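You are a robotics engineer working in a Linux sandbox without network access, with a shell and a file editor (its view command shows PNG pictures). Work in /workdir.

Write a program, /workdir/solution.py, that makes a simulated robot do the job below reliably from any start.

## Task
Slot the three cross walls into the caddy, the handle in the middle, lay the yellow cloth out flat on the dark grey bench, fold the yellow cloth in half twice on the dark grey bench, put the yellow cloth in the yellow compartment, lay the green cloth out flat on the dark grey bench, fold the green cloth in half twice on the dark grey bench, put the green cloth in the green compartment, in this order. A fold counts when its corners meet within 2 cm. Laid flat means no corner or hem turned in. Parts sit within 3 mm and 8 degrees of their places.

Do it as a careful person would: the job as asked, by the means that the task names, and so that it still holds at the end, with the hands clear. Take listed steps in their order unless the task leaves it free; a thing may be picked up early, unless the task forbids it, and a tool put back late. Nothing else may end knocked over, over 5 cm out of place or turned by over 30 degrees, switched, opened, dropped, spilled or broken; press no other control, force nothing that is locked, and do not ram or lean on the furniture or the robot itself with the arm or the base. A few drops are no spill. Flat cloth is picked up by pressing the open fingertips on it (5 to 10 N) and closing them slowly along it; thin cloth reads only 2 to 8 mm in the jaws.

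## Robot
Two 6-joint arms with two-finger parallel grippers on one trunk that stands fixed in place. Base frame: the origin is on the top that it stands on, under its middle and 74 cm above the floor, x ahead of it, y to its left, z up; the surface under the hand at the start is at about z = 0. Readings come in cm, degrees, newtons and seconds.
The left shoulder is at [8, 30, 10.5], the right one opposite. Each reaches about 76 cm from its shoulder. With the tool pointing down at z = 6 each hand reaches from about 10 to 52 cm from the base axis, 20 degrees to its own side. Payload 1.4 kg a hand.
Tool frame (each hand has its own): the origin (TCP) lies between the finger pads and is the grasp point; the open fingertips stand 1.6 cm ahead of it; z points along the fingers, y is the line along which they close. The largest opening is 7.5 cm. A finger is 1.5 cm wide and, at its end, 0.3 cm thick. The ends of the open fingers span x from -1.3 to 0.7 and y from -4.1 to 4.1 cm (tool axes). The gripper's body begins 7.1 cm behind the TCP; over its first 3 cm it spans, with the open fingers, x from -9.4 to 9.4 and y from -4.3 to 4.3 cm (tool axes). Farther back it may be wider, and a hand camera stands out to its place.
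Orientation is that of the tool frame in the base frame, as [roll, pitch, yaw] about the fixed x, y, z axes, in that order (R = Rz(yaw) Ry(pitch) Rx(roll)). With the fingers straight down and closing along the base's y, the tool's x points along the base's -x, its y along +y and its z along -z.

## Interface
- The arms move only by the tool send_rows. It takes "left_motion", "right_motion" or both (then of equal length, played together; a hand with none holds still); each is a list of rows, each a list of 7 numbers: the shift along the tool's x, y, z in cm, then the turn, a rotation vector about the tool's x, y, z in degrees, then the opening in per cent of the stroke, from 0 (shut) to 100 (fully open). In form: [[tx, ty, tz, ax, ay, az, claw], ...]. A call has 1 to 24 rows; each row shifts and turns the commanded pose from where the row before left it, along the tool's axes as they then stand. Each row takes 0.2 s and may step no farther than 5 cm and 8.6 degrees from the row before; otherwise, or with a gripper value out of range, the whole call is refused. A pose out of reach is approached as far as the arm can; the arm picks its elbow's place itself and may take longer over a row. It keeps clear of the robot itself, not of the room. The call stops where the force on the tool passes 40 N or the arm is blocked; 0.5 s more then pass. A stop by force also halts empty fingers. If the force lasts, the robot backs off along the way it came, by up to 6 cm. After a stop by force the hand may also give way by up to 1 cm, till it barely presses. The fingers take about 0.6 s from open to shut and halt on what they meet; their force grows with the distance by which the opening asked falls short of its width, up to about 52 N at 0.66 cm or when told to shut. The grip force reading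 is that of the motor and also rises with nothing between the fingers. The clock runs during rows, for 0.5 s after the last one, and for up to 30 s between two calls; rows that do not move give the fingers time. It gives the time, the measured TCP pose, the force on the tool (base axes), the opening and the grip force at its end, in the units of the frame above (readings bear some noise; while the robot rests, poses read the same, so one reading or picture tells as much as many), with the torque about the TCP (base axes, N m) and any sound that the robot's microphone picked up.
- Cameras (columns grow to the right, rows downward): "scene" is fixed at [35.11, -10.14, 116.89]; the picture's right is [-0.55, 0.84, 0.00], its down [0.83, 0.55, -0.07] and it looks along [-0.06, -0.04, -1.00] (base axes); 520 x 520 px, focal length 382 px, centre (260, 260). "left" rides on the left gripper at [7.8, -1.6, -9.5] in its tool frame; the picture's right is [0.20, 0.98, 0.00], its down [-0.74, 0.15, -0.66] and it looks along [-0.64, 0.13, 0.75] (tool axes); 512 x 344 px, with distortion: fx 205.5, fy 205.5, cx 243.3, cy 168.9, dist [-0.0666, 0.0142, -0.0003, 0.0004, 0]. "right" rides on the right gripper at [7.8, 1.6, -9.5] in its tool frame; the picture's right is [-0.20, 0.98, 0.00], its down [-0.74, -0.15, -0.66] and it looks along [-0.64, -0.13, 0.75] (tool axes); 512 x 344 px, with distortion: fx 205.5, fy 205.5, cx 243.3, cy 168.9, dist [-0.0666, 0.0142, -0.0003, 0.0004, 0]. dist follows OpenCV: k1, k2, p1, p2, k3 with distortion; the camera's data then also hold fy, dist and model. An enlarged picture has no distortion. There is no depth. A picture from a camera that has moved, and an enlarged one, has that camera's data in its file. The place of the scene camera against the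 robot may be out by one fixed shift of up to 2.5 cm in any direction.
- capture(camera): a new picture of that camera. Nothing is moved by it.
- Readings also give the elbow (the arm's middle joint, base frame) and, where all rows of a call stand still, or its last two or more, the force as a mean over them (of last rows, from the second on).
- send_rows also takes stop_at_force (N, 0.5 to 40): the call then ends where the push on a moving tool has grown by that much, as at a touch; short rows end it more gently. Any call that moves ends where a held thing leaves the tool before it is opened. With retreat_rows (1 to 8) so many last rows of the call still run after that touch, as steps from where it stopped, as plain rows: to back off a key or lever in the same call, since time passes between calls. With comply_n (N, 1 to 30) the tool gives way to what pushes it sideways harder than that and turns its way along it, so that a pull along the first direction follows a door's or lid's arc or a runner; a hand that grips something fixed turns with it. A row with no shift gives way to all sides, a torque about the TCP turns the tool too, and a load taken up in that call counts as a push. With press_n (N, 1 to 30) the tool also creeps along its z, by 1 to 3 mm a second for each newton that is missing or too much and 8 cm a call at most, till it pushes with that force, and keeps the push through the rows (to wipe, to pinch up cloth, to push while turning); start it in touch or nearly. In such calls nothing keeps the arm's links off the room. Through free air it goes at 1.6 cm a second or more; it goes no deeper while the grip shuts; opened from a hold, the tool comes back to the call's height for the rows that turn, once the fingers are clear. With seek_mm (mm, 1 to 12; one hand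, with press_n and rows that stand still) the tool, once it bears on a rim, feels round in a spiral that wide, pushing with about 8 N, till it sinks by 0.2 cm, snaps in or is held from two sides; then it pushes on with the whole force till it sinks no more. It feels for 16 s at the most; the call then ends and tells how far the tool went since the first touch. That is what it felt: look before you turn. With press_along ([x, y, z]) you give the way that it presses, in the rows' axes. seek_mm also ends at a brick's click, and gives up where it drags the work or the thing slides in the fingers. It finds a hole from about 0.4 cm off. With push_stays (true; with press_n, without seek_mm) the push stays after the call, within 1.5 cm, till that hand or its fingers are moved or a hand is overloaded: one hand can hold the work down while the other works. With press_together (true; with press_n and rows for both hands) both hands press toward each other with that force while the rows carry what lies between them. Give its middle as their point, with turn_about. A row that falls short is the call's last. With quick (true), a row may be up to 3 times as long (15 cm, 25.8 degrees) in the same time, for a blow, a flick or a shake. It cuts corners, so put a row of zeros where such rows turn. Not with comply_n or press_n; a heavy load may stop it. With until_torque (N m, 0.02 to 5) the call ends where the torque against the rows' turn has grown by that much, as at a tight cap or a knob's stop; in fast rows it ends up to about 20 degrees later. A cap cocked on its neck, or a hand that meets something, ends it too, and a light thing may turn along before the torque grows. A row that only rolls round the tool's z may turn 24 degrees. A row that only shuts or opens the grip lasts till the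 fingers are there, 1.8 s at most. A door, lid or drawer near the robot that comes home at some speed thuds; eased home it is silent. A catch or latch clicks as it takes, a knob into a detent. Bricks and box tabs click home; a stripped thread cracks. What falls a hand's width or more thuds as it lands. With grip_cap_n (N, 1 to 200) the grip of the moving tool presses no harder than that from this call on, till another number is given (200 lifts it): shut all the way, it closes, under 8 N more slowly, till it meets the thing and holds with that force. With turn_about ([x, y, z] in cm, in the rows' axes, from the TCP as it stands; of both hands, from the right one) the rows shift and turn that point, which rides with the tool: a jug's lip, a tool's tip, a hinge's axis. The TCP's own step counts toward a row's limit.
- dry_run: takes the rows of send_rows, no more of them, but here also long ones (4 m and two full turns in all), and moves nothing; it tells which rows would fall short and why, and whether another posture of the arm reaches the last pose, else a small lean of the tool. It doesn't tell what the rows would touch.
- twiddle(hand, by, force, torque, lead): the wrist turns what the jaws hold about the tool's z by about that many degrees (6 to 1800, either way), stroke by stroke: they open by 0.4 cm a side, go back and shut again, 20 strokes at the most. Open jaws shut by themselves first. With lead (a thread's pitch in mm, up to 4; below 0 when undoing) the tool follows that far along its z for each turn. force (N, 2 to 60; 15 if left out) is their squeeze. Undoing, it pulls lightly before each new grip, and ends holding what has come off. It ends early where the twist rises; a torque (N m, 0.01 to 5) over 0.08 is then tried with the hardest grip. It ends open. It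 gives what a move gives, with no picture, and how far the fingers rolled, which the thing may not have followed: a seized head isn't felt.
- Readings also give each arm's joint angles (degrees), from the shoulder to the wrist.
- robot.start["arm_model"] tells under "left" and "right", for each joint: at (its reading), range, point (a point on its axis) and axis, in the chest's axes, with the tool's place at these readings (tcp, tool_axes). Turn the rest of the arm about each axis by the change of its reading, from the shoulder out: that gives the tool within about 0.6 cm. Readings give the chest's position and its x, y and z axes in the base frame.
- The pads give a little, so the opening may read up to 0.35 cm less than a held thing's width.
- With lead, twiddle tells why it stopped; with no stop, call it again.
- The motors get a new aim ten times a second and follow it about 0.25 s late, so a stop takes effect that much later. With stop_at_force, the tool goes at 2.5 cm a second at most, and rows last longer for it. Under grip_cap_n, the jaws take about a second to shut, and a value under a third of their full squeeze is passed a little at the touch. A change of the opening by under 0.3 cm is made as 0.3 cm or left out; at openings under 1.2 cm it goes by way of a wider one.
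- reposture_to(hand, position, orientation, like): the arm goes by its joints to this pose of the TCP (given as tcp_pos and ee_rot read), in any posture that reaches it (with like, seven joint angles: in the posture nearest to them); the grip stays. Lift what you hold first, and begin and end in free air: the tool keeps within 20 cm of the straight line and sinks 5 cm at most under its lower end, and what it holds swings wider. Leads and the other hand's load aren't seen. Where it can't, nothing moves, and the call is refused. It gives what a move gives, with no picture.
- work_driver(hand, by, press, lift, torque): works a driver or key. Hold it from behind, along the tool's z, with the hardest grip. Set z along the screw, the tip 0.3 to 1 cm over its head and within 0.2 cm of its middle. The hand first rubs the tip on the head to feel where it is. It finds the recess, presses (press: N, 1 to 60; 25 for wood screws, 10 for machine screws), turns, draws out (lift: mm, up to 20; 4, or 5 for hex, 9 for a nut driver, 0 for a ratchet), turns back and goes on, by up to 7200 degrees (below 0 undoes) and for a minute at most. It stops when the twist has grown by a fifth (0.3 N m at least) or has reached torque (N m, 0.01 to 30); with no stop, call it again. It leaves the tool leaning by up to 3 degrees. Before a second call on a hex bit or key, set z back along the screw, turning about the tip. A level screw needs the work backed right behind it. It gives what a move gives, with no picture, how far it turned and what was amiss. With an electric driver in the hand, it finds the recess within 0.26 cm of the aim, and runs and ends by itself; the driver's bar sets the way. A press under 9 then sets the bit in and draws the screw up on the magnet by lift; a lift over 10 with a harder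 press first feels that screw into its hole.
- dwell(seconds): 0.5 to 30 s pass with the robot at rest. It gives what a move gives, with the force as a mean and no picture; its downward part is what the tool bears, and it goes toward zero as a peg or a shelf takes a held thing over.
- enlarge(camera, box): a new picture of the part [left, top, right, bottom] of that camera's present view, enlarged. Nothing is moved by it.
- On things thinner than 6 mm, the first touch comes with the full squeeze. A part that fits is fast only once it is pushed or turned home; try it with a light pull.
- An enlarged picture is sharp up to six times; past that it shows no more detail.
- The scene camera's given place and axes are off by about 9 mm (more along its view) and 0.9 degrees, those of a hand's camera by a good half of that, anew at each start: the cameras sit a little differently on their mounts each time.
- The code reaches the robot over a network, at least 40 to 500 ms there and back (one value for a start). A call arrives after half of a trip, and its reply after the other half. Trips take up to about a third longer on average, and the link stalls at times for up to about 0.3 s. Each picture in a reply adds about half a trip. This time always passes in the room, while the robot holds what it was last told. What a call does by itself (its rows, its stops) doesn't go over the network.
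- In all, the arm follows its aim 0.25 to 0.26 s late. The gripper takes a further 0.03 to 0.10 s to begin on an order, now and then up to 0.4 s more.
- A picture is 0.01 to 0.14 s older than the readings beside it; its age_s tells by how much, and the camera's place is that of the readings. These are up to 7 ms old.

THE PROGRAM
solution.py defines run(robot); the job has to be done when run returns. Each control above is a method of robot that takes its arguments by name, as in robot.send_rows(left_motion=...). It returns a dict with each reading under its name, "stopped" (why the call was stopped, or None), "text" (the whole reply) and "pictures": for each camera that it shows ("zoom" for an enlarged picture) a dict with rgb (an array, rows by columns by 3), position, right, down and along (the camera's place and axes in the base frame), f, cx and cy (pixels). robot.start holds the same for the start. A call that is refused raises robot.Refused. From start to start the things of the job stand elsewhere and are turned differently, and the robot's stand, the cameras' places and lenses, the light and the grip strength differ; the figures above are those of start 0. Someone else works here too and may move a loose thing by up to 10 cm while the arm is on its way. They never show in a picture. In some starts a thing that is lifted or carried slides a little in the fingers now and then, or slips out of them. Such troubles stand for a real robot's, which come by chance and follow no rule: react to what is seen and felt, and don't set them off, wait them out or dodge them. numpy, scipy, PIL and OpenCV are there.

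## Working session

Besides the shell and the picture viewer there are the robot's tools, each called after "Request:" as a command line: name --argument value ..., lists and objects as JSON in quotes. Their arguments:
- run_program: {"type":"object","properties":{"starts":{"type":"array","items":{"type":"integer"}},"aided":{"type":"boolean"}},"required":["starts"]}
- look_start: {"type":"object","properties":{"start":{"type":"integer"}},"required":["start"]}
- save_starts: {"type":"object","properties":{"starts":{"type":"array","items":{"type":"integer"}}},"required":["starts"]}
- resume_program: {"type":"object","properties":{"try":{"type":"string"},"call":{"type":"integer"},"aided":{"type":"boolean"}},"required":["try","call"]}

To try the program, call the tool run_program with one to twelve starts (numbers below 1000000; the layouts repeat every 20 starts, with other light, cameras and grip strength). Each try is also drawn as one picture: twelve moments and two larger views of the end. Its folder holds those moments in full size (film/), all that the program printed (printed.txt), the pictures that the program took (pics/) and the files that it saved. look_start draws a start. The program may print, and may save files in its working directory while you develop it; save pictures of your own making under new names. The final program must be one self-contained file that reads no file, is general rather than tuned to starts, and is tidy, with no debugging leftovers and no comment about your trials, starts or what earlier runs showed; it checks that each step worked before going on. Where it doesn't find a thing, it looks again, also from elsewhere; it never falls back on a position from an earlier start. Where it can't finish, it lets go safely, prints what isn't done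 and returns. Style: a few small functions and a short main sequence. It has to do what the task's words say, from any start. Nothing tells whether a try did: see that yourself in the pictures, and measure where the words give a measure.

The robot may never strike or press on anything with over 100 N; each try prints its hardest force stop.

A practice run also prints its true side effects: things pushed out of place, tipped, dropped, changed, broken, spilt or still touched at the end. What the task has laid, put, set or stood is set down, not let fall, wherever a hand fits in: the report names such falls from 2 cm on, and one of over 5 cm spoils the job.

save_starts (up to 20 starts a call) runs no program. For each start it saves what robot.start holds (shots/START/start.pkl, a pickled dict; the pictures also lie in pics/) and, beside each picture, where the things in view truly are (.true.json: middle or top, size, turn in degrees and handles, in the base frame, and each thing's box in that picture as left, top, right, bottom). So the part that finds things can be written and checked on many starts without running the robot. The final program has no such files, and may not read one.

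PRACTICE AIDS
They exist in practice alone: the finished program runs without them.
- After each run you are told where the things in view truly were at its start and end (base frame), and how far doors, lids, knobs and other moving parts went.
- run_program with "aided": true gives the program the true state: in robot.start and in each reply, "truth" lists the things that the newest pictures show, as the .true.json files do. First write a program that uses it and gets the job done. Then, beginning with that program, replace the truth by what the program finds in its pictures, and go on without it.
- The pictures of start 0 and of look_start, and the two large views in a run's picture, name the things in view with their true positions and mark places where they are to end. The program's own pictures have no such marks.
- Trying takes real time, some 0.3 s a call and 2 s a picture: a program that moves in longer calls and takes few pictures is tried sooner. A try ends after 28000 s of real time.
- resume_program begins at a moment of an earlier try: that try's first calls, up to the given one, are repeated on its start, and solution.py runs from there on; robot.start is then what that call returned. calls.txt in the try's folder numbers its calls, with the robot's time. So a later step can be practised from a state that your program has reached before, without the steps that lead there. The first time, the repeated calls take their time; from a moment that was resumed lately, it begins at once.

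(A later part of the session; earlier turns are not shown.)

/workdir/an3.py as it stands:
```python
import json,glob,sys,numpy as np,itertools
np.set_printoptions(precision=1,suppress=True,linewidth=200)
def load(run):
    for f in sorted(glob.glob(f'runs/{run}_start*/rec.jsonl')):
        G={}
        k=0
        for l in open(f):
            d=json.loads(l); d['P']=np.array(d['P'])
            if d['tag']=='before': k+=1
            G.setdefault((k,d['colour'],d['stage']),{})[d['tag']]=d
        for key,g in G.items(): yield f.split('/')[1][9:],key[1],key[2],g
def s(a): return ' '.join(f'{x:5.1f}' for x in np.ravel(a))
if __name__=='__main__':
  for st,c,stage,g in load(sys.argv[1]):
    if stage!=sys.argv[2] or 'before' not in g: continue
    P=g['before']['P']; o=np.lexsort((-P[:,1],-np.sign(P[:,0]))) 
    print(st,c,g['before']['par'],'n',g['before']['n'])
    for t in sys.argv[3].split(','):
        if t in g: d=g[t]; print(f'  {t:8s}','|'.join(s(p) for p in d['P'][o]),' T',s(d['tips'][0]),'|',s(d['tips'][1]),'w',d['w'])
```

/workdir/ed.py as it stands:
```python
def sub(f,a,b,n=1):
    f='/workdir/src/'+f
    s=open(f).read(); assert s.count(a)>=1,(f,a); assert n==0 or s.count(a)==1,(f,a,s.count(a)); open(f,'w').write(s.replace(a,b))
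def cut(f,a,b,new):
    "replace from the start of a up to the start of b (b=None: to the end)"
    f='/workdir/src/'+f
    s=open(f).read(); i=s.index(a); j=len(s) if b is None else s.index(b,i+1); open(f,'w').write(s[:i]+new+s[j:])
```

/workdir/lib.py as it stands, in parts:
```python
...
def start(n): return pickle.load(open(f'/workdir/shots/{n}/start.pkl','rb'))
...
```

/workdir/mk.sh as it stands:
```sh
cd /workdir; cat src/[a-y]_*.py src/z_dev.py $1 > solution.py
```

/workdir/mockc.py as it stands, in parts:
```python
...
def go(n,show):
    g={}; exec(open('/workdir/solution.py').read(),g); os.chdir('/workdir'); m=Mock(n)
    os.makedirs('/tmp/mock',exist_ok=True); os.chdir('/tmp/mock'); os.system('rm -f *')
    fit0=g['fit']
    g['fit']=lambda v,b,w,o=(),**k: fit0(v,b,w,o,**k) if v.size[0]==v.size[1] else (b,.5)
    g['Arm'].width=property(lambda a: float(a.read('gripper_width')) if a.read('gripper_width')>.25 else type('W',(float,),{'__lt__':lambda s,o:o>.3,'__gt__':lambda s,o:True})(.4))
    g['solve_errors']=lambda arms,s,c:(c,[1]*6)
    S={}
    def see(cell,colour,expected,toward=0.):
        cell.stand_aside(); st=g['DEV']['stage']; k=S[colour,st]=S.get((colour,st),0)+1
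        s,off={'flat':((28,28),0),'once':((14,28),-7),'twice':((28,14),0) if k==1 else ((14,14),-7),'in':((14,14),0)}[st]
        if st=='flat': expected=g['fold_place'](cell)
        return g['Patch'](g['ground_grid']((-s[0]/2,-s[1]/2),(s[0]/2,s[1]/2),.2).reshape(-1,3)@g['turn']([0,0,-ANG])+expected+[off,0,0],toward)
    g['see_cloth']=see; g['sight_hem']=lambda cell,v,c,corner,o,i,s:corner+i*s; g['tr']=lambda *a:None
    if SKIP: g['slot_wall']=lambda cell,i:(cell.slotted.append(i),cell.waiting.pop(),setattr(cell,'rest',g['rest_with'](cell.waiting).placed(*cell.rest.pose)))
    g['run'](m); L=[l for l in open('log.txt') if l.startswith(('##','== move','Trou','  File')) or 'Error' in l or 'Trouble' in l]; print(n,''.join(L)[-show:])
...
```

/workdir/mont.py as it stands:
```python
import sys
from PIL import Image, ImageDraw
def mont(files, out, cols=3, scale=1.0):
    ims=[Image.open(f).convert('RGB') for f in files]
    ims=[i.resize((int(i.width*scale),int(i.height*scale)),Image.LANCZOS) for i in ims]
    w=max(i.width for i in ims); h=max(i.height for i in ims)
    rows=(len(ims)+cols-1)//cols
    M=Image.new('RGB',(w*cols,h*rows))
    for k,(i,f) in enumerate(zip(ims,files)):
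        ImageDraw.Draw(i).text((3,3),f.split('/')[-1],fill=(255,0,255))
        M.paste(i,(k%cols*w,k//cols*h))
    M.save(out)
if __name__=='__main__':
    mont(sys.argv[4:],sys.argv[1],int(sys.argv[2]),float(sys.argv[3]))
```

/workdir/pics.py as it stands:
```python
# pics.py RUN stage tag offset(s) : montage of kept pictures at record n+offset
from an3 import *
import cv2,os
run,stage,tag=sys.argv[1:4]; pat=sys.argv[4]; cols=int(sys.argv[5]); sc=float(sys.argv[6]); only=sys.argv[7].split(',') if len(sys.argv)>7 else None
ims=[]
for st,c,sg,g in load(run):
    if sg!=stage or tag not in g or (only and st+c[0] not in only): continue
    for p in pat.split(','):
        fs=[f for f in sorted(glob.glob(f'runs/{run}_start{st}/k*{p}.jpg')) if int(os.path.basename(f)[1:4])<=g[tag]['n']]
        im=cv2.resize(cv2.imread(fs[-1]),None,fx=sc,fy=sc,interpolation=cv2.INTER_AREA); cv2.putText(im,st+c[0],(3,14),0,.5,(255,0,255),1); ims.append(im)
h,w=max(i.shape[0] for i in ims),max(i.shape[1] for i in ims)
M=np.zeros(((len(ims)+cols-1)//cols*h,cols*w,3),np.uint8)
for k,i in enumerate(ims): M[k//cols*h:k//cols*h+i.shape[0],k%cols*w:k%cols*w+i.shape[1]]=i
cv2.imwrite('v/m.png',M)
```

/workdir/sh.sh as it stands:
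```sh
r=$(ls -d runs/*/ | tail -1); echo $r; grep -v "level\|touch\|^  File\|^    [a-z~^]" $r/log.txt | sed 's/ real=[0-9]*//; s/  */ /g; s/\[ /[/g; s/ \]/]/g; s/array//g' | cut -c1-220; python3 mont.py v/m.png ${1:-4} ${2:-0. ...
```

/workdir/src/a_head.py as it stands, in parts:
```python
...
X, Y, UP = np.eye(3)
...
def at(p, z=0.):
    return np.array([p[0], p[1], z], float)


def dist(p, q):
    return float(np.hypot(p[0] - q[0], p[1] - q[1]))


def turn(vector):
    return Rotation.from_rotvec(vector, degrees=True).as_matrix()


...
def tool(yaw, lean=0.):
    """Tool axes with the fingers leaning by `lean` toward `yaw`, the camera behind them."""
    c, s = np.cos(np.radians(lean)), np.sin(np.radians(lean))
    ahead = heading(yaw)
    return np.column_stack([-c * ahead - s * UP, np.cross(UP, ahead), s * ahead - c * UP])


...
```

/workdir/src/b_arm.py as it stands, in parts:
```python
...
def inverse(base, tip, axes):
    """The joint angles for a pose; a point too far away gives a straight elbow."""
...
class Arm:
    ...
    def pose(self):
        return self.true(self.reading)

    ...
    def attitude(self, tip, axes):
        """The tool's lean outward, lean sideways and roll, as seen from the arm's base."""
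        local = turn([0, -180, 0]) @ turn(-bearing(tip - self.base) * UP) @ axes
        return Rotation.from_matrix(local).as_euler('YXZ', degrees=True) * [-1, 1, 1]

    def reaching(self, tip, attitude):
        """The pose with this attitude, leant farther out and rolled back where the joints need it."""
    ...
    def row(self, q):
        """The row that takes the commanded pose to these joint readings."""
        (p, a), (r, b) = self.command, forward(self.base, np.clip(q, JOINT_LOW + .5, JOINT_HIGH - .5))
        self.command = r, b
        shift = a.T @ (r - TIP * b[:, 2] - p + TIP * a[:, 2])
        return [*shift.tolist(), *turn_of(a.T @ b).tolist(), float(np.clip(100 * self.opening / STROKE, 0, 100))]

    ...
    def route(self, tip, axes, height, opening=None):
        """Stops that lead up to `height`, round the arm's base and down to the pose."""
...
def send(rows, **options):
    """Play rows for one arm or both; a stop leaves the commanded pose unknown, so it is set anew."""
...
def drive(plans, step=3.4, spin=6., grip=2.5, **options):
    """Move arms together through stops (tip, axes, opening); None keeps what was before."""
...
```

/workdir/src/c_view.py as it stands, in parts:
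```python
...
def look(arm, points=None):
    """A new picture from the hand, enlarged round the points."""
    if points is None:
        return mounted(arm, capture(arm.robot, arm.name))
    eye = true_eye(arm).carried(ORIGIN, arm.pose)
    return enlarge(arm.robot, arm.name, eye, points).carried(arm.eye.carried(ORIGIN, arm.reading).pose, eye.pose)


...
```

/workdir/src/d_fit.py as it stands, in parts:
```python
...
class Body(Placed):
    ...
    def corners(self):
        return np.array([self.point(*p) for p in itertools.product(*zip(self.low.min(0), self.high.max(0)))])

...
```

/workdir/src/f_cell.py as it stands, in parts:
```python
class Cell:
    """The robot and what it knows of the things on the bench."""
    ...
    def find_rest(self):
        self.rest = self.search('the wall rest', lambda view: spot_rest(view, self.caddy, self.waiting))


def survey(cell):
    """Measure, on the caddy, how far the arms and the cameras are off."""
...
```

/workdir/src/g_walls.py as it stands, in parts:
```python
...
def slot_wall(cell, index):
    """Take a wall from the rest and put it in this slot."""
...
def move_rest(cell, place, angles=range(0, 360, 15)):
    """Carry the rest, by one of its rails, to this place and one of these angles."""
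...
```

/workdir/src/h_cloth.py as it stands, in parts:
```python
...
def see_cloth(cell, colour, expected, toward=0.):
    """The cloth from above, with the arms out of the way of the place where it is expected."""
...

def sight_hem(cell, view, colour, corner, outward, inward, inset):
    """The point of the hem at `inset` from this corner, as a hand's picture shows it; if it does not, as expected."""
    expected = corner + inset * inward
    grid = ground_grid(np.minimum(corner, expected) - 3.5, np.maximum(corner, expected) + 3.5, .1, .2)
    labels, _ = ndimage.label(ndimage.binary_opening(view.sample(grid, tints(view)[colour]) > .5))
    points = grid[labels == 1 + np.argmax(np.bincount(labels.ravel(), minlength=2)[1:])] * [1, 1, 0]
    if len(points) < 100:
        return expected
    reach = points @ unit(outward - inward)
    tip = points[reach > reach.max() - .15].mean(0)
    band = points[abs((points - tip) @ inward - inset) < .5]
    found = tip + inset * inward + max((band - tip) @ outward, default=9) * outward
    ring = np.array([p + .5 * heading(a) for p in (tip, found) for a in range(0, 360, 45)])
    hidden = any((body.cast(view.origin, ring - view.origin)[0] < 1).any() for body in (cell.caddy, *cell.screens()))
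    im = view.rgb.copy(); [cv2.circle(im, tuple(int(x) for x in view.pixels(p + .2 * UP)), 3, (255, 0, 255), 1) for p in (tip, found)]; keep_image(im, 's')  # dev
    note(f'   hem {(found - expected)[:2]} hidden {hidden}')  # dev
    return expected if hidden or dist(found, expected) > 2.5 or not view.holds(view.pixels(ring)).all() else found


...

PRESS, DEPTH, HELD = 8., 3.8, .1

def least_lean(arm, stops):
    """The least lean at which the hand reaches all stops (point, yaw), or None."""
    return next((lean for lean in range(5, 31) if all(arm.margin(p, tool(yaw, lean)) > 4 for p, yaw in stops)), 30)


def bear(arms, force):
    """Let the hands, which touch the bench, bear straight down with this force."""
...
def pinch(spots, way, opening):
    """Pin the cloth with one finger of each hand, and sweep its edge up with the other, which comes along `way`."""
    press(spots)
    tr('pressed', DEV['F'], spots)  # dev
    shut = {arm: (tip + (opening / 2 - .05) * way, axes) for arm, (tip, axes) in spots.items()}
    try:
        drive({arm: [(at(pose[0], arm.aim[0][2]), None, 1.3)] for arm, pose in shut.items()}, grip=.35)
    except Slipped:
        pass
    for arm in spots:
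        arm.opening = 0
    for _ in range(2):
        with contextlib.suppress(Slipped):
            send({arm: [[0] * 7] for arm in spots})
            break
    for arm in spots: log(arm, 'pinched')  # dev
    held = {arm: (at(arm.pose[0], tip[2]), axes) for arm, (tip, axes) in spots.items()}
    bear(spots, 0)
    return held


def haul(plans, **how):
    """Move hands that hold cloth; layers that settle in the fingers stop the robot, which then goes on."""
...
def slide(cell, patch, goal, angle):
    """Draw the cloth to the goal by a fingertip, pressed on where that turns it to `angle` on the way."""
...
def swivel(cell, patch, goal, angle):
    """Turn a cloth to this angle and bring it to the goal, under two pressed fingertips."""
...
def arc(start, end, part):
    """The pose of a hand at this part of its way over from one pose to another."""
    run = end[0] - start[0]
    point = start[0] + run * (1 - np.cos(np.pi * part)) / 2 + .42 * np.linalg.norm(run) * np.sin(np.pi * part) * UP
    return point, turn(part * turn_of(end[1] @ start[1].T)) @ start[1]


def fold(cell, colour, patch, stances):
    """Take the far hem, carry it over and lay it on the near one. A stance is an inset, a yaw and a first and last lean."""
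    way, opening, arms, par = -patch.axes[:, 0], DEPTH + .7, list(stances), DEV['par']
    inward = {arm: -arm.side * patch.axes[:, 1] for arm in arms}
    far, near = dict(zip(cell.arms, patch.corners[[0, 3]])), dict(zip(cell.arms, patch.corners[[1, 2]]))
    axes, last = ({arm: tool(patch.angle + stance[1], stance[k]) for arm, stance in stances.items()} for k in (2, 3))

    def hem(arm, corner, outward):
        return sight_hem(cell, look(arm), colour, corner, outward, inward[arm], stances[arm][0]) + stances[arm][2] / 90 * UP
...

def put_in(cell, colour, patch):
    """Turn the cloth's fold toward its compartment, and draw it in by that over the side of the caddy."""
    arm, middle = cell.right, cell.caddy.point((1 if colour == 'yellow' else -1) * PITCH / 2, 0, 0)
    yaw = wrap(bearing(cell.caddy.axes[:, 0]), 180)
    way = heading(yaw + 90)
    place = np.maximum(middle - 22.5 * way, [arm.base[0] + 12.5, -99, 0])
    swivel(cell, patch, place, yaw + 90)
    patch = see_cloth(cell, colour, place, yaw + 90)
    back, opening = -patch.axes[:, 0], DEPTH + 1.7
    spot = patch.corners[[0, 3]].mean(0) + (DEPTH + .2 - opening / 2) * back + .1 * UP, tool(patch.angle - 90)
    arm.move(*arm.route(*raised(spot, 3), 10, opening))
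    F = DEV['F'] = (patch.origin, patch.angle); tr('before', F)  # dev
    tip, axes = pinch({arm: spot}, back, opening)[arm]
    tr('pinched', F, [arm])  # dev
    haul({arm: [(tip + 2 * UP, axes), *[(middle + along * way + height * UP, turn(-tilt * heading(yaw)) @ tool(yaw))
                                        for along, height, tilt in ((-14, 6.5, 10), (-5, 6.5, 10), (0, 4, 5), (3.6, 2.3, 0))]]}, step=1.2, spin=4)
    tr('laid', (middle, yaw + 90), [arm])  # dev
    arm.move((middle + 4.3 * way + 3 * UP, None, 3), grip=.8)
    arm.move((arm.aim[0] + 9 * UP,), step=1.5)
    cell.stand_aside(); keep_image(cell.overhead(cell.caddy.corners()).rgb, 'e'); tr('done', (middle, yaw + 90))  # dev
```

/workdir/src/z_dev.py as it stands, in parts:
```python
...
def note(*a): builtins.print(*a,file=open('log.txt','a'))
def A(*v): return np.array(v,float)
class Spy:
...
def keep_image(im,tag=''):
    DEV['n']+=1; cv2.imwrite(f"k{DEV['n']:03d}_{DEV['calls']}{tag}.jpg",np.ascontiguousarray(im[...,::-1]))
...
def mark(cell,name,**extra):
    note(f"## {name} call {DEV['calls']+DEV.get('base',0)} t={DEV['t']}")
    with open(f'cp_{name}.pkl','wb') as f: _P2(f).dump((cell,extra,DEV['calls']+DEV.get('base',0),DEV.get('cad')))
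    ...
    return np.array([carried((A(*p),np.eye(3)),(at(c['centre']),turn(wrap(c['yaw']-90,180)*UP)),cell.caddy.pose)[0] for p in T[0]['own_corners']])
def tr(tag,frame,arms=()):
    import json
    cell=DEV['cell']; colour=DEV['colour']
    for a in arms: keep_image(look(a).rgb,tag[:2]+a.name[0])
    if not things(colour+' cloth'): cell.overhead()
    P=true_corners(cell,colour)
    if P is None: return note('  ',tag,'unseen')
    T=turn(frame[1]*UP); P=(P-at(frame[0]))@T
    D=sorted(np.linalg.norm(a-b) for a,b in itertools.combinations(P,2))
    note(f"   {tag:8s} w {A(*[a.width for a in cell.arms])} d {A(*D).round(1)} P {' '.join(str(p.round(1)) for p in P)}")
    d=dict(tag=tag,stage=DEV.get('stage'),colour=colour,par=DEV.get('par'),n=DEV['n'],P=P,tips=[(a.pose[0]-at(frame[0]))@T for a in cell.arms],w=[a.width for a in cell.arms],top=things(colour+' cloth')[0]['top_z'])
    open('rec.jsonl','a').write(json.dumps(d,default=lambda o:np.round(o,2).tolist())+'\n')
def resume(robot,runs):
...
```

View /workdir/v/m.png

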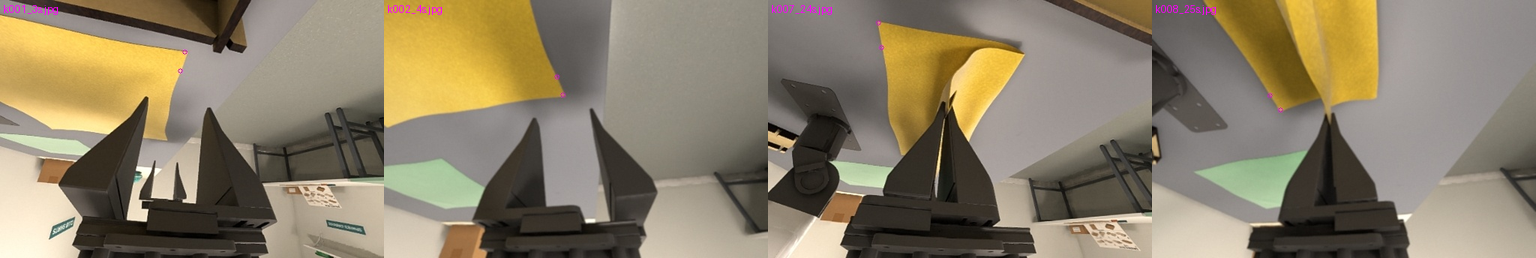

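```bash
cd /workdir && awk '/PAR once/{f=1} f&&/pinched  w/{print; exit} f' runs/051_start3/log.txt | sed 's/ real=[0-9]*//; s/  */ /g; s/\[ /[/g' | cut -c1-200; python3 pics.py 051 once pinched prl,pil,prr,pir 4 .75 3y,8g
```

```text
PAR once {'low': 1.8, 'tilt': -12, 'back': 0, 'grip': 2.5, 'inset': 2.5}
 hem [1.54 -2.73] hidden False
 hem [-0.31 -0.5 ] hidden False
 before w [4.56 4.5 ] d [28.1 28.1 28.2 28.2 39.5 40.2] P [14.6 -14.4 0.1] [14.1 13.7 0.1] [-14. 13.8 0.1] [-13.6 -14.4 0.3]
 stances [(2.5, -90, 25, 10), (2.5, -90, 5, 5)]
 touch l t=251.7 c=143 tip=[42.64 -11.58 0.93] d=[-0.08 0.01 0.65] dR=[-0.2 -0.1 -0.4] F=[5.1 -4.8 1.2] w=4.56
 touch r t=251.7 c=143 tip=[43.42 -34.67 0.12] d=[-0.2 -0.03 0.06] dR=[-0.1 -0.3 0.1] F=[-0.3 -0.4 0.1] w=4.5
 level 0.14 push 8.0 l t=253.2 c=144 tip=[42.47 -11.49 0.57] d=[-0.26 0.1 0.3 ] dR=[-0.3 0.2 -0.5] F=[2.5 -3.5 7. ] w=4.53
 level 0.27 push 8.0 r t=253.2 c=144 tip=[43.48 -34.74 -0.17] d=[-0.15 -0.11 -0.23] dR=[-0.2 -0.2 0.1] F=[-1.1 -1.2 10.2] w=4.5
 level -0.12 push 8.3 l t=254.1 c=145 tip=[42.95 -11.63 1.14] d=[0.23 -0.04 0.9 ] dR=[-0.7 -1.4 -0.4] F=[-4.1 3.2 5.5] w=4.56
 level 0.21 push 8.0 r t=254.1 c=145 tip=[43.44 -34.77 -0.23] d=[-0.18 -0.13 -0.26] dR=[-0.2 -0.1 0. ] F=[-2.8 0.1 7.4] w=4.5
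 level 0.01 push 9.2 l t=254.9 c=146 tip=[42.31 -11.31 0.21] d=[-0.42 0.28 -0.01] dR=[0.6 0.4 -0.7] F=[3.9 -3.8 9.1] w=4.56
 level -0.12 push 8.2 r t=254.9 c=146 tip=[43.46 -34.75 -0.24] d=[-0.16 -0.11 -0.23] dR=[0. 0.2 -0.1] F=[-3.3 0.2 6.1] w=4.5
 level 0.01 push 9.2 l t=255.8 c=147 tip=[42.31 -11.31 0.21] d=[-0.42 0.28 -0.01] dR=[0.6 0.4 -0.7] F=[3.9 -3.8 9.1] w=4.56
 level -0.14 push 8.8 r t=255.8 c=147 tip=[43.53 -34.82 -0.17] d=[-0.1 -0.18 -0.13] dR=[-0. 0.5 -0.2] F=[3.6 -0.7 9.9] w=4.5
 level 0.01 push 9.2 l t=256.7 c=148 tip=[42.31 -11.31 0.21] d=[-0.42 0.28 -0.01] dR=[0.6 0.4 -0.7] F=[3.9 -3.8 9.1] w=4.56
 level 0.35 push 8.8 r t=256.7 c=148 tip=[43.51 -34.9 -0.17] d=[-0.11 -0.26 -0.11] dR=[-0.1 0.2 -0.3] F=[4.9 -1.9 10.3] w=4.5
 level 0.01 push 9.2 l t=257.6 c=149 tip=[42.31 -11.31 0.21] d=[-0.42 0.28 -0.01] dR=[0.6 0.4 -0.7] F=[3.9 -3.8 9.1] w=4.56
 level 0.21 push 8.8 r t=257.6 c=149 tip=[43.43 -34.82 -0.21] d=[-0.19 -0.18 -0.11] dR=[-0.1 -0. -0.2] F=[-2. -0.5 7.1] w=4.5
 pressed w [4.56 4.5 ] d [27.8 28.2 28.3 28.3 39.5 40.2] P [14.6 -14.5 0.1] [14.5 13.3 0. ] [-13.8 13.9 0.1] [-13.7 -14.3 0.3]
 pinched l t=262.0 c=153 tip=[41.16 -11.1 0.46] d=[0.64 0.56 0.24] dR=[0.4 -1.2 0.9] F=[2. -0.7 8.3] w=0.18
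 pinched r t=262.0 c=153 tip=[41.76 -34.76 -0.09] d=[0.33 -0.05 0. ] dR=[-0.2 -1.3 0. ] F=[3.2 -0.5 8. ] w=0.18
 pinched w [0.18 0.18] d [20.8 24.4 27.4 28.2 34.6 36.9] P [10.9 -14.2 0.1] [11.7 13.2 0. ] [-8.7 17. 0.1] [-13.3 -10.8 0.3]
```

View /workdir/v/m.png

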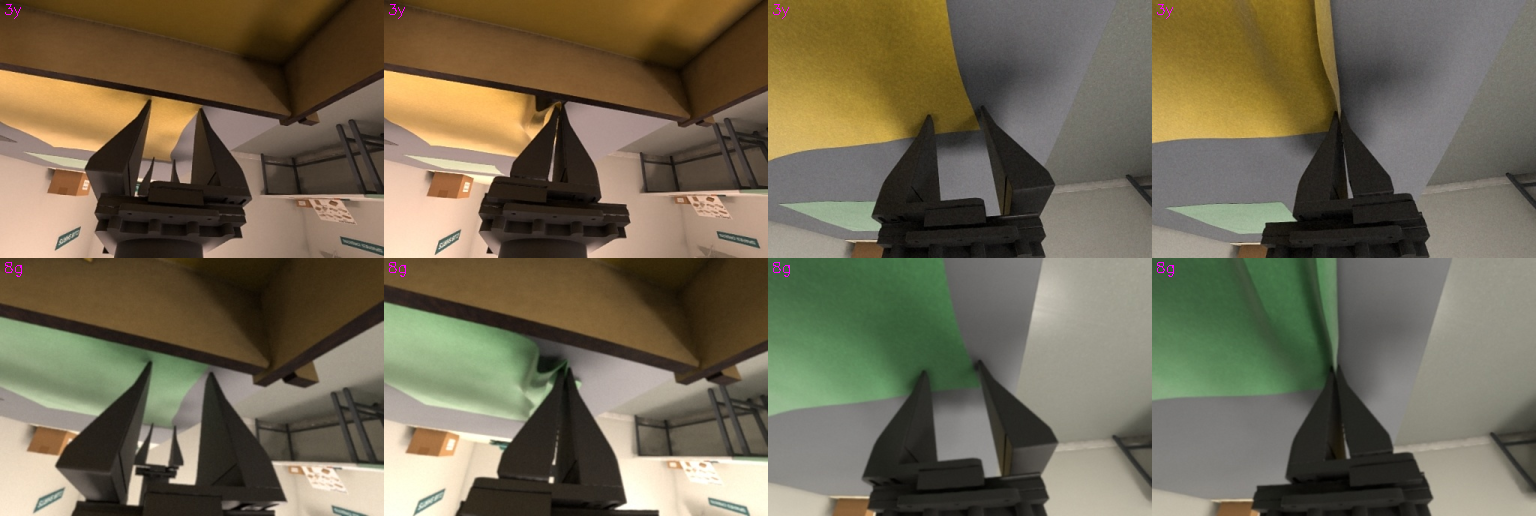

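```bash
cd /workdir && cat > e24.py <<'E'
def zoom(arm,tag):
    p=arm.pose[0]; keep_image(look(arm,np.array([p+A(x,y,z) for x in (-6,6) for y in (-3,3) for z in (-4,3)])).rgb,tag+arm.name[0])
def rims(cell,colour,patch):
    arms,way=cell.arms,-patch.axes[:,0]; F=DEV['F']=(patch.origin,patch.angle)
    inward={a:-a.side*patch.axes[:,1] for a in arms}; near=dict(zip(arms,patch.corners[[1,2]]))
    last={a:tool(patch.angle-90,l) for a,l in zip(arms,(10,5))}
    def see(tag):
        for a in arms: zoom(a,tag)
        tr(tag,F); note('      tips',*[(a.pose[0]-patch.origin)@patch.axes for a in arms])
    drive({a:a.route(near[a]+2.5*inward[a]-2*way+4*UP,last[a],8,0) for a in arms}); see('before')
    def go(*stops,**how): drive({a:[(near[a]+i*inward[a]+x*way+z*UP,) for x,i,z in stops] for a in arms},**how)
    go((-2.5,2,2),(-1,2,.8),(-.8,2,.2),step=.5); bear(arms,15); see('hard'); bear(arms,0); go((-.8,2,4),step=1); see('up')
    go((-2.5,3,2),(-1.2,3,.8),(-1,3,.2),step=.5); bear(arms,4); go((-1,1.5,.2),step=.4); see('mid'); go((-1,-.5,.2),step=.4); bear(arms,0); go((-1,-.5,4),step=1); see('stretched')
    see_cloth(cell,colour,patch.origin)
def run(robot):
    cell,ex,run_,name=resume(robot,['051']); colour=DEV['colour']; DEV['stage']='once'
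    try: rims(cell,colour,ex['p'])
    except Exception: note(traceback.format_exc())
E
bash mk.sh e24.py; python3 -c "import solution"
```

```text
(no output)
```

Request:
resume_program --try "051_start5" --call 173 --aided true

```text
start 5: the program ran to its end; ended at 302 s after 23 calls; force stops 0; side effects: none; picture: runs/056_start5/film.png
truly, at the start (base frame, cm): end wall middle [32.7, -21.4, 2.3], turned -143.0 degrees; handle wall middle [30.7, -18.9, 3.6], turned -143.0 degrees; end wall middle [28.8, -16.3, 2.3], turned -143.0 degrees; yellow cloth middle [34.2, -58.8, 0.0], its own corners [[49.8, -72.3, 0.1], [47.8, -44.3, 0.1], [19.5, -45.8, 0.1], [21.5, -73.8, 0.1]], 100% lying open; dark grey bench top [13.5, -29.0, 0.0], turned 90.0 degrees; yellow compartment top [35.4, 5.5, 0.5], turned 90.0 degrees; green cloth middle [7.6, -63.2, 0.1], its own corners [[24.2, -75.3, 0.1], [19.9, -47.5, 0.2], [-8.2, -51.5, 0.1], [-3.8, -79.3, 0.1]], 100% lying open; green compartment top [16.6, 5.5, 0.5], turned 90.0 degrees; wall rest middle [30.7, -18.9, 0.8], turned 127.0 degrees; cloth caddy middle [26.0, 5.5, 2.0], turned 90.0 degrees
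truly, at the end (base frame, cm): end wall middle [44.8, 5.6, 2.3], turned -90.0 degrees; handle wall middle [26.0, 5.5, 3.6], turned -90.0 degrees; end wall middle [7.3, 5.6, 2.3], turned -90.0 degrees; yellow cloth middle [23.0, -21.0, 0.2], its own corners [[16.4, -34.9, 0.9], [15.7, -7.7, 0.2], [16.0, -7.4, 0.1], [17.7, -35.4, 0.1]], 53% lying open; dark grey bench top [13.5, -29.0, 0.0], turned 90.0 degrees; yellow compartment top [35.4, 5.6, 0.5], turned 90.0 degrees; green cloth middle [7.6, -63.2, 0.0], its own corners [[24.2, -75.3, 0.1], [19.9, -47.5, 0.1], [-8.2, -51.5, 0.1], [-3.8, -79.3, 0.1]], 100% lying open; green compartment top [16.6, 5.5, 0.5], turned 90.0 degrees; cloth caddy middle [26.0, 5.6, 2.0], turned 90.0 degrees; wall rest middle [-9.4, -38.6, 0.8], turned -45.0 degrees; wipes carton middle [-13.0, 24.0, 5.5], turned 86.0 degrees
```

```bash
cd /workdir; d=056_start5; grep " P \[\|tips\|Trou\|STOP" runs/$d/log.txt | sed 's/  */ /g; s/\[ /[/g; s/d \[[^]]*\] //' | cut -c1-150; cd runs/$d; python3 ../../mont.py ../../v/m.png 5 .62 k*[a-z]l.jpg k*[a-z]r.jpg
```

```text
 before w [0. 0.] P [-6.4 -13.8 1.8] [-5.5 13. 1.8] [-6.8 13.4 0.1] [-6.3 -14.2 0.1]
 tips [-5.11 10.86 4.77] [-4.1 -11.44 4.06]
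 hard w [0. 0.] P [-7.2 -13.5 1.5] [-7. 12.8 0.1] [-7. 13.4 0. ] [-6.2 -14.2 0.2]
 tips [-5.52 11.4 0.52] [-5.47 -12.1 0.13]
 up w [0. 0.] P [-6.5 -13.8 1.8] [-6.8 12.9 1. ] [-7. 13.4 0.1] [-6.2 -14.2 0.1]
 tips [-5.36 11.25 3.8 ] [-5.32 -11.94 4.04]
 mid w [0. 0.] P [-7.2 -14.2 1.4] [-6.9 13. 0.4] [-7. 13.5 0.1] [-6.2 -14.7 0.2]
 tips [-5.13 10.52 0.77] [-5.14 -11.52 0.22]
 stretched w [0. 0.] P [-8.1 -12. 0.9] [-7.7 15.2 0.2] [-7.4 15.5 0.1] [-6.8 -12.5 0.1]
 tips [-5.73 13.72 3.82] [-4.7 -14.23 4.18]
```

View /workdir/v/m.png

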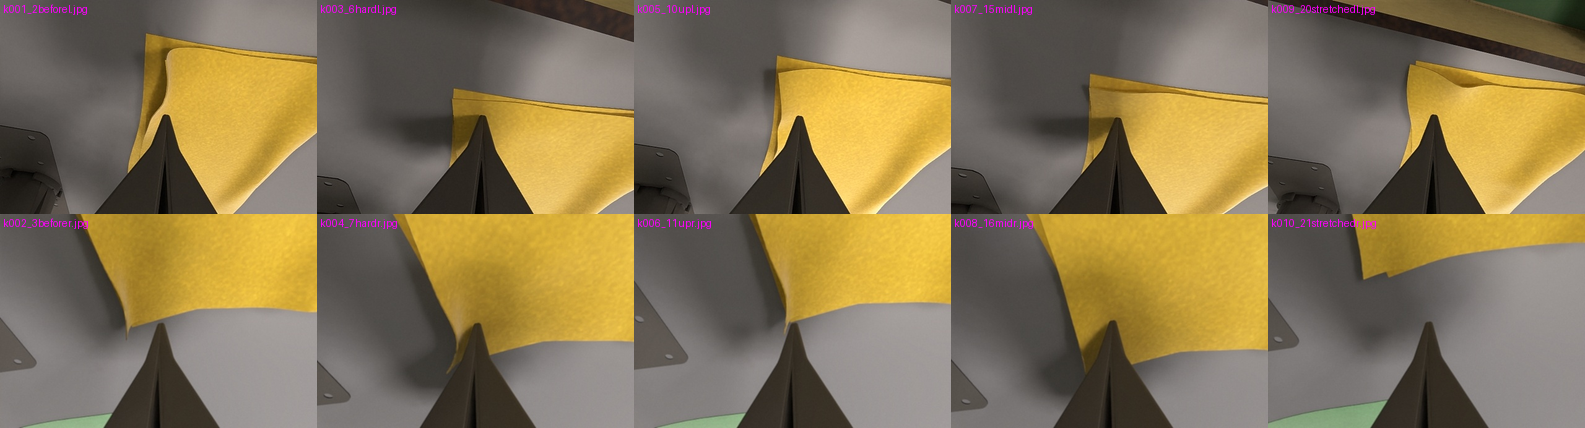

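```bash
cd /workdir && mkdir -p old/src7 && cp src/* old/src7/ && PYTHONPATH=. python3 - <<'E'
from ed import *
f='h_cloth.py'
sub(f,"def sight_hem(cell, view, colour, corner, outward, inward, inset):","def sight_hem(cell, view, colour, corner, outward, inward, inset, doubt=2.5):")
sub(f,"np.minimum(corner, expected) - 3.5, np.maximum(corner, expected) + 3.5, .1, .2)","np.minimum(corner, expected) - doubt - 1, np.maximum(corner, expected) + doubt + 1, .1, .2)")
sub(f,"dist(found, expected) > 2.5 or","dist(found, expected) > doubt or")
sub(f,"PRESS, DEPTH, HELD = 8., 3.8, .1","PRESS, DEPTH, HELD = 8., 4.2, .1")
sub(f,"back, opening = -patch.axes[:, 0], DEPTH + 1.7","back, opening = -patch.axes[:, 0], DEPTH + 1.3")
sub(f,"(DEPTH + .2 - opening / 2) * back","(DEPTH - opening / 2) * back")
cut(f,"def fold(cell","def put_in",'''def iron(hems, way, height):
    """Sweep a finger of each hand out to a pose on the hem, low enough to unroll it, and press it flat."""
    def stops(*steps):
        return {arm: [(tip + along * way + z * UP, turn(-5 * np.cross(UP, way)) @ axes, 3) for along, z in steps] for arm, (tip, axes) in hems.items()}

    drive(stops((-1.5, height), (.2, height)), step=.7)
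    tr('swept', DEV['F'], hems, True)  # dev
    drive(stops((.8, .6), (.8, .3)), step=.3)
    bear(hems, PRESS)
    send({arm: [arm.row(inverse(arm.base, *arm.command))] * 5 for arm in hems})
    bear(hems, 0)
    drive(stops((.8, 4.5)), step=1.5)
    tr('ironed', DEV['F'], hems, True)  # dev


def fold(cell, colour, patch, stances):
    """Take the far hem, carry it over and lay it on the near one. A stance is an inset, a yaw and a first and last lean."""
    par = DEV['par']; depth = par['depth']
    way, opening, arms = -patch.axes[:, 0], depth + .7, list(stances)
    inward = {arm: -arm.side * patch.axes[:, 1] for arm in arms}
    far, near = dict(zip(cell.arms, patch.corners[[0, 3]])), dict(zip(cell.arms, patch.corners[[1, 2]]))
    axes, last = ({arm: tool(patch.angle + stance[1], stance[k]) for arm, stance in stances.items()} for k in (2, 3))
    insets = {arm: stances[arm][0] * inward[arm] for arm in arms}

    def hem(arm, corner, outward, doubt=2.5):
        return sight_hem(cell, look(arm), colour, corner, outward, inward[arm], stances[arm][0], doubt)

    drive({arm: arm.route(*arm.reaching(far[arm] - 2.5 * inward[arm] + 8 * UP, arm.attitude(far[arm], axes[arm])), 10, opening) for arm in arms})
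    drive({arm: [arm.reaching(far[arm] + insets[arm] - 1.3 * inward[arm] + 5.5 * UP, arm.attitude(far[arm], axes[arm]))] for arm in arms})
    starts = {arm: hem(arm, far[arm], -way) + stances[arm][2] / 90 * UP for arm in arms}
    F = DEV['F'] = (patch.origin, patch.angle); tr('before', F); note('  stances', list(stances.values()))  # dev
    held = pinch({arm: (starts[arm] + (depth - opening / 2) * way, axes[arm]) for arm in arms}, way, opening)
    tr('pinched', F, arms, True)  # dev

    def landing(hems):
        ends = {arm: hems[arm] - (depth + .1) * way + (.3 if arm is cell.left else 0) * UP for arm in arms}
        if len(arms) > 1:
            spread = (dist(*ends.values()) - dist(*[pose[0] for pose in held.values()]) - par['spread']) / 2
            ends = {arm: end + spread * inward[arm] for arm, end in ends.items()}
        return {arm: (end, turn(par['tilt'] * np.cross(UP, way)) @ last[arm]) for arm, end in ends.items()}

    def above(ends, *steps):
        return {arm: [(tip + along * way + z * UP, axes) for along, z in steps] for arm, (tip, axes) in ends.items()}

    hems = {arm: near[arm] - way + insets[arm] for arm in arms}
    ends = landing(hems)
    haul({arm: [arc(held[arm], ends[arm], part) for part in (.14, .28, .4, .5)] for arm in arms}, step=1.4)
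    hems = {arm: hem(arm, hems[arm] - insets[arm], way, 6) for arm in arms}
    tr('mid', F, arms, True)  # dev
    haul(above(landing(hems), *(((-7, 6.5), (-4.5, 4)) if par['flat'] else ((-6, 8), (-3, 6)))), step=1.2)
    hems = {arm: hem(arm, hems[arm] - insets[arm], way) for arm in arms}
    ends = landing(hems)
    tr('over', F)  # dev
    haul(above(ends, (-2, 1 + par['low']) if par['flat'] else (-.8, 3.5), (0, par['low'])), step=1.)
    tr('down', F, arms, True)  # dev
    drive({arm: [(tip + par['shift'] * way + (max(par['low'], 1.1) + par['tilt'] / 60) * UP, None, 3)] for arm, (tip, _) in ends.items()}, grip=.8)
    tr('opened', F, arms, True)  # dev
    ends = {arm: (tip + (depth + .1) * way, last[arm]) for arm, (tip, _) in ends.items()}
    if len(arms) == 1:
        iron(ends, way, 1.5)
        drive(above({arm: (tip - insets[arm] + 1.3 * inward[arm], axes) for arm, (tip, axes) in ends.items()}, (-6, 4.5), (-6, 1.5)), step=1.5)
    iron({arm: (tip - insets[arm] + 1.3 * inward[arm], axes) for arm, (tip, axes) in ends.items()}, way, 1.2 if len(arms) > 1 else 1.5)
    drive({arm: [(tip - 10 * way - 3 * inward[arm] + 11 * UP,)] for arm, (tip, _) in ends.items()}, step=2.5)
    patch = see_cloth(cell, colour, patch.origin)
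    tr('done', F)  # dev
    return patch


def fold_once(cell, colour, patch):
    lean = least_lean(cell.left, [(patch.corners[0] + patch.axes @ [-1.5, -1.3, 2], patch.angle - 90)])
    return fold(cell, colour, patch, {cell.left: (2.5, -90, lean + 2, 10), cell.right: (2.5, -90, 5, 5)})


def fold_twice(cell, colour, patch):
    place = at([cell.right.base[0] + 26, cell.caddy.origin[1] - 22.5])
    for _ in range(3):
        swivel(cell, patch, place, 90 * (patch.size[1] > patch.size[0]))
        patch = see_cloth(cell, colour, place)
        if abs(patch.angle) < 8 and dist(patch.origin, place) < 2:
            break
    return fold(cell, colour, patch, {cell.right: (DEV['par']['inset'], 90, 5, 5)})


''')
f='z_dev.py'
sub(f,"def tr(tag,frame,arms=()):","def zoom(arm,tag):\n    p=arm.pose[0]; keep_image(look(arm,np.array([p+A(x,y,z) for x in (-7,7) for y in (-4,4) for z in (-3,3)])).rgb,tag)\ndef tr(tag,frame,arms=(),close=False):")
sub(f,"for a in arms: keep_image(look(a).rgb,tag[:2]+a.name[0])","for a in arms:\n        if close and len(arms)>1: zoom(a,tag[:2]+a.name[0])\n        else: keep_image(look(a).rgb,tag[:2]+a.name[0])")
sub(f,"    tr('pressed', DEV['F'], spots)  # dev\n","",0) if 0 else None
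sub('h_cloth.py',"    tr('pressed', DEV['F'], spots)  # dev\n","")
E
cat > e25.py <<'E'
def run(robot):
    cell=DEV['cell']=Cell(Spy(robot))
    rng=np.random.default_rng(int(robot.start['pictures']['scene']['rgb'].astype(int).sum()))
    pick=lambda *v: v[rng.integers(len(v))]
    try:
        survey(cell); cell.find_rest()
        for index in (0,1,-1): mark(cell,f'wall{index}'); slot_wall(cell,index)
        cell.home=cell.rest.pose; mark(cell,'rest')
        move_rest(cell,A(-10.5,-39,0))
        for colour in ('yellow','green'):
            DEV['colour']=colour; mark(cell,colour); p=None
            try:
              for stage,f in (('flat',lay_flat),('once',fold_once),('twice',fold_twice),('in',put_in)):
                DEV['par']=dict(low=pick(1.,1.5),tilt=pick(0,18),flat=pick(0,1),shift=pick(0,1),depth=4.2 if stage=='once' else pick(4.2,4.8),spread=.6,inset=2.5 if stage=='once' else pick(5.5,7)); note('PAR',stage,DEV['par'])
                DEV['stage']=stage; p=f(cell,colour,*([p] if p else [])); mark(cell,colour+stage,p=p)
            except Trouble as e:
                note('TROUBLE',e)
                if colour=='yellow':
                    for a in cell.arms: a.push=0
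                    drive({a:[(None,None,3),(at(a.aim[0],10),)] for a in cell.arms})
                    slide(cell,see_cloth(cell,colour,A(30,-22,0)),A(48,-60,0),0)
    except Exception: note(traceback.format_exc())
E
bash mk.sh e25.py; sed -i 's/lambda cell,v,c,corner,o,i,s:corner/lambda cell,v,c,corner,o,i,s,d=0:corner/' mockc.py; python3 mockc.py 600 0 3
```

```text
0 ## wall0 call 14 t=16.4
## wall1 call 14 t=16.4
## wall-1 call 14 t=16.4
## rest call 14 t=16.4
== move rest [ 31.56 -16.72   0.75] [ -0.     0.   -47.09] -> [-13.89 -42.39   0.75] [  -0.      0.   -103.08]
## yellow call 26 t=43.8
## yellowflat call 27 t=47.6
## yellowonce call 61 t=98.6
## yellowtwice call 119 t=204.2
## yellowin call 159 t=282.2
## green call 159 t=282.2
## greenflat call 160 t=284.0
## greenonce call 194 t=335.0
## greentwice call 252 t=441.0
## greenin call 292 t=518.4

3 ## wall0 call 14 t=17.2
## wall1 call 14 t=17.2
## wall-1 call 14 t=17.2
## rest call 14 t=17.2
== move rest [ 30.71 -18.3    0.75] [ -0.     0.   -46.68] -> [-13.89 -42.39   0.75] [  -0.      0.   -103.08]
## yellow call 26 t=44.2
## yellowflat call 27 t=48.0
## yellowonce call 61 t=98.6
## yellowtwice call 119 t=204.4
## yellowin call 159 t=282.2
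## green call 159 t=282.2
## greenflat call 160 t=284.0
## greenonce call 194 t=334.6
## greentwice call 252 t=440.0
## greenin call 292 t=517.4
```

```bash
cd /workdir && sed -i 's/(-6, 4.5), (-6, 1.5))/(-7, 4.5), (-7, 1.5))/' src/h_cloth.py && bash mk.sh e25.py && python3 -c "import solution"
```

```text
(no output)
```

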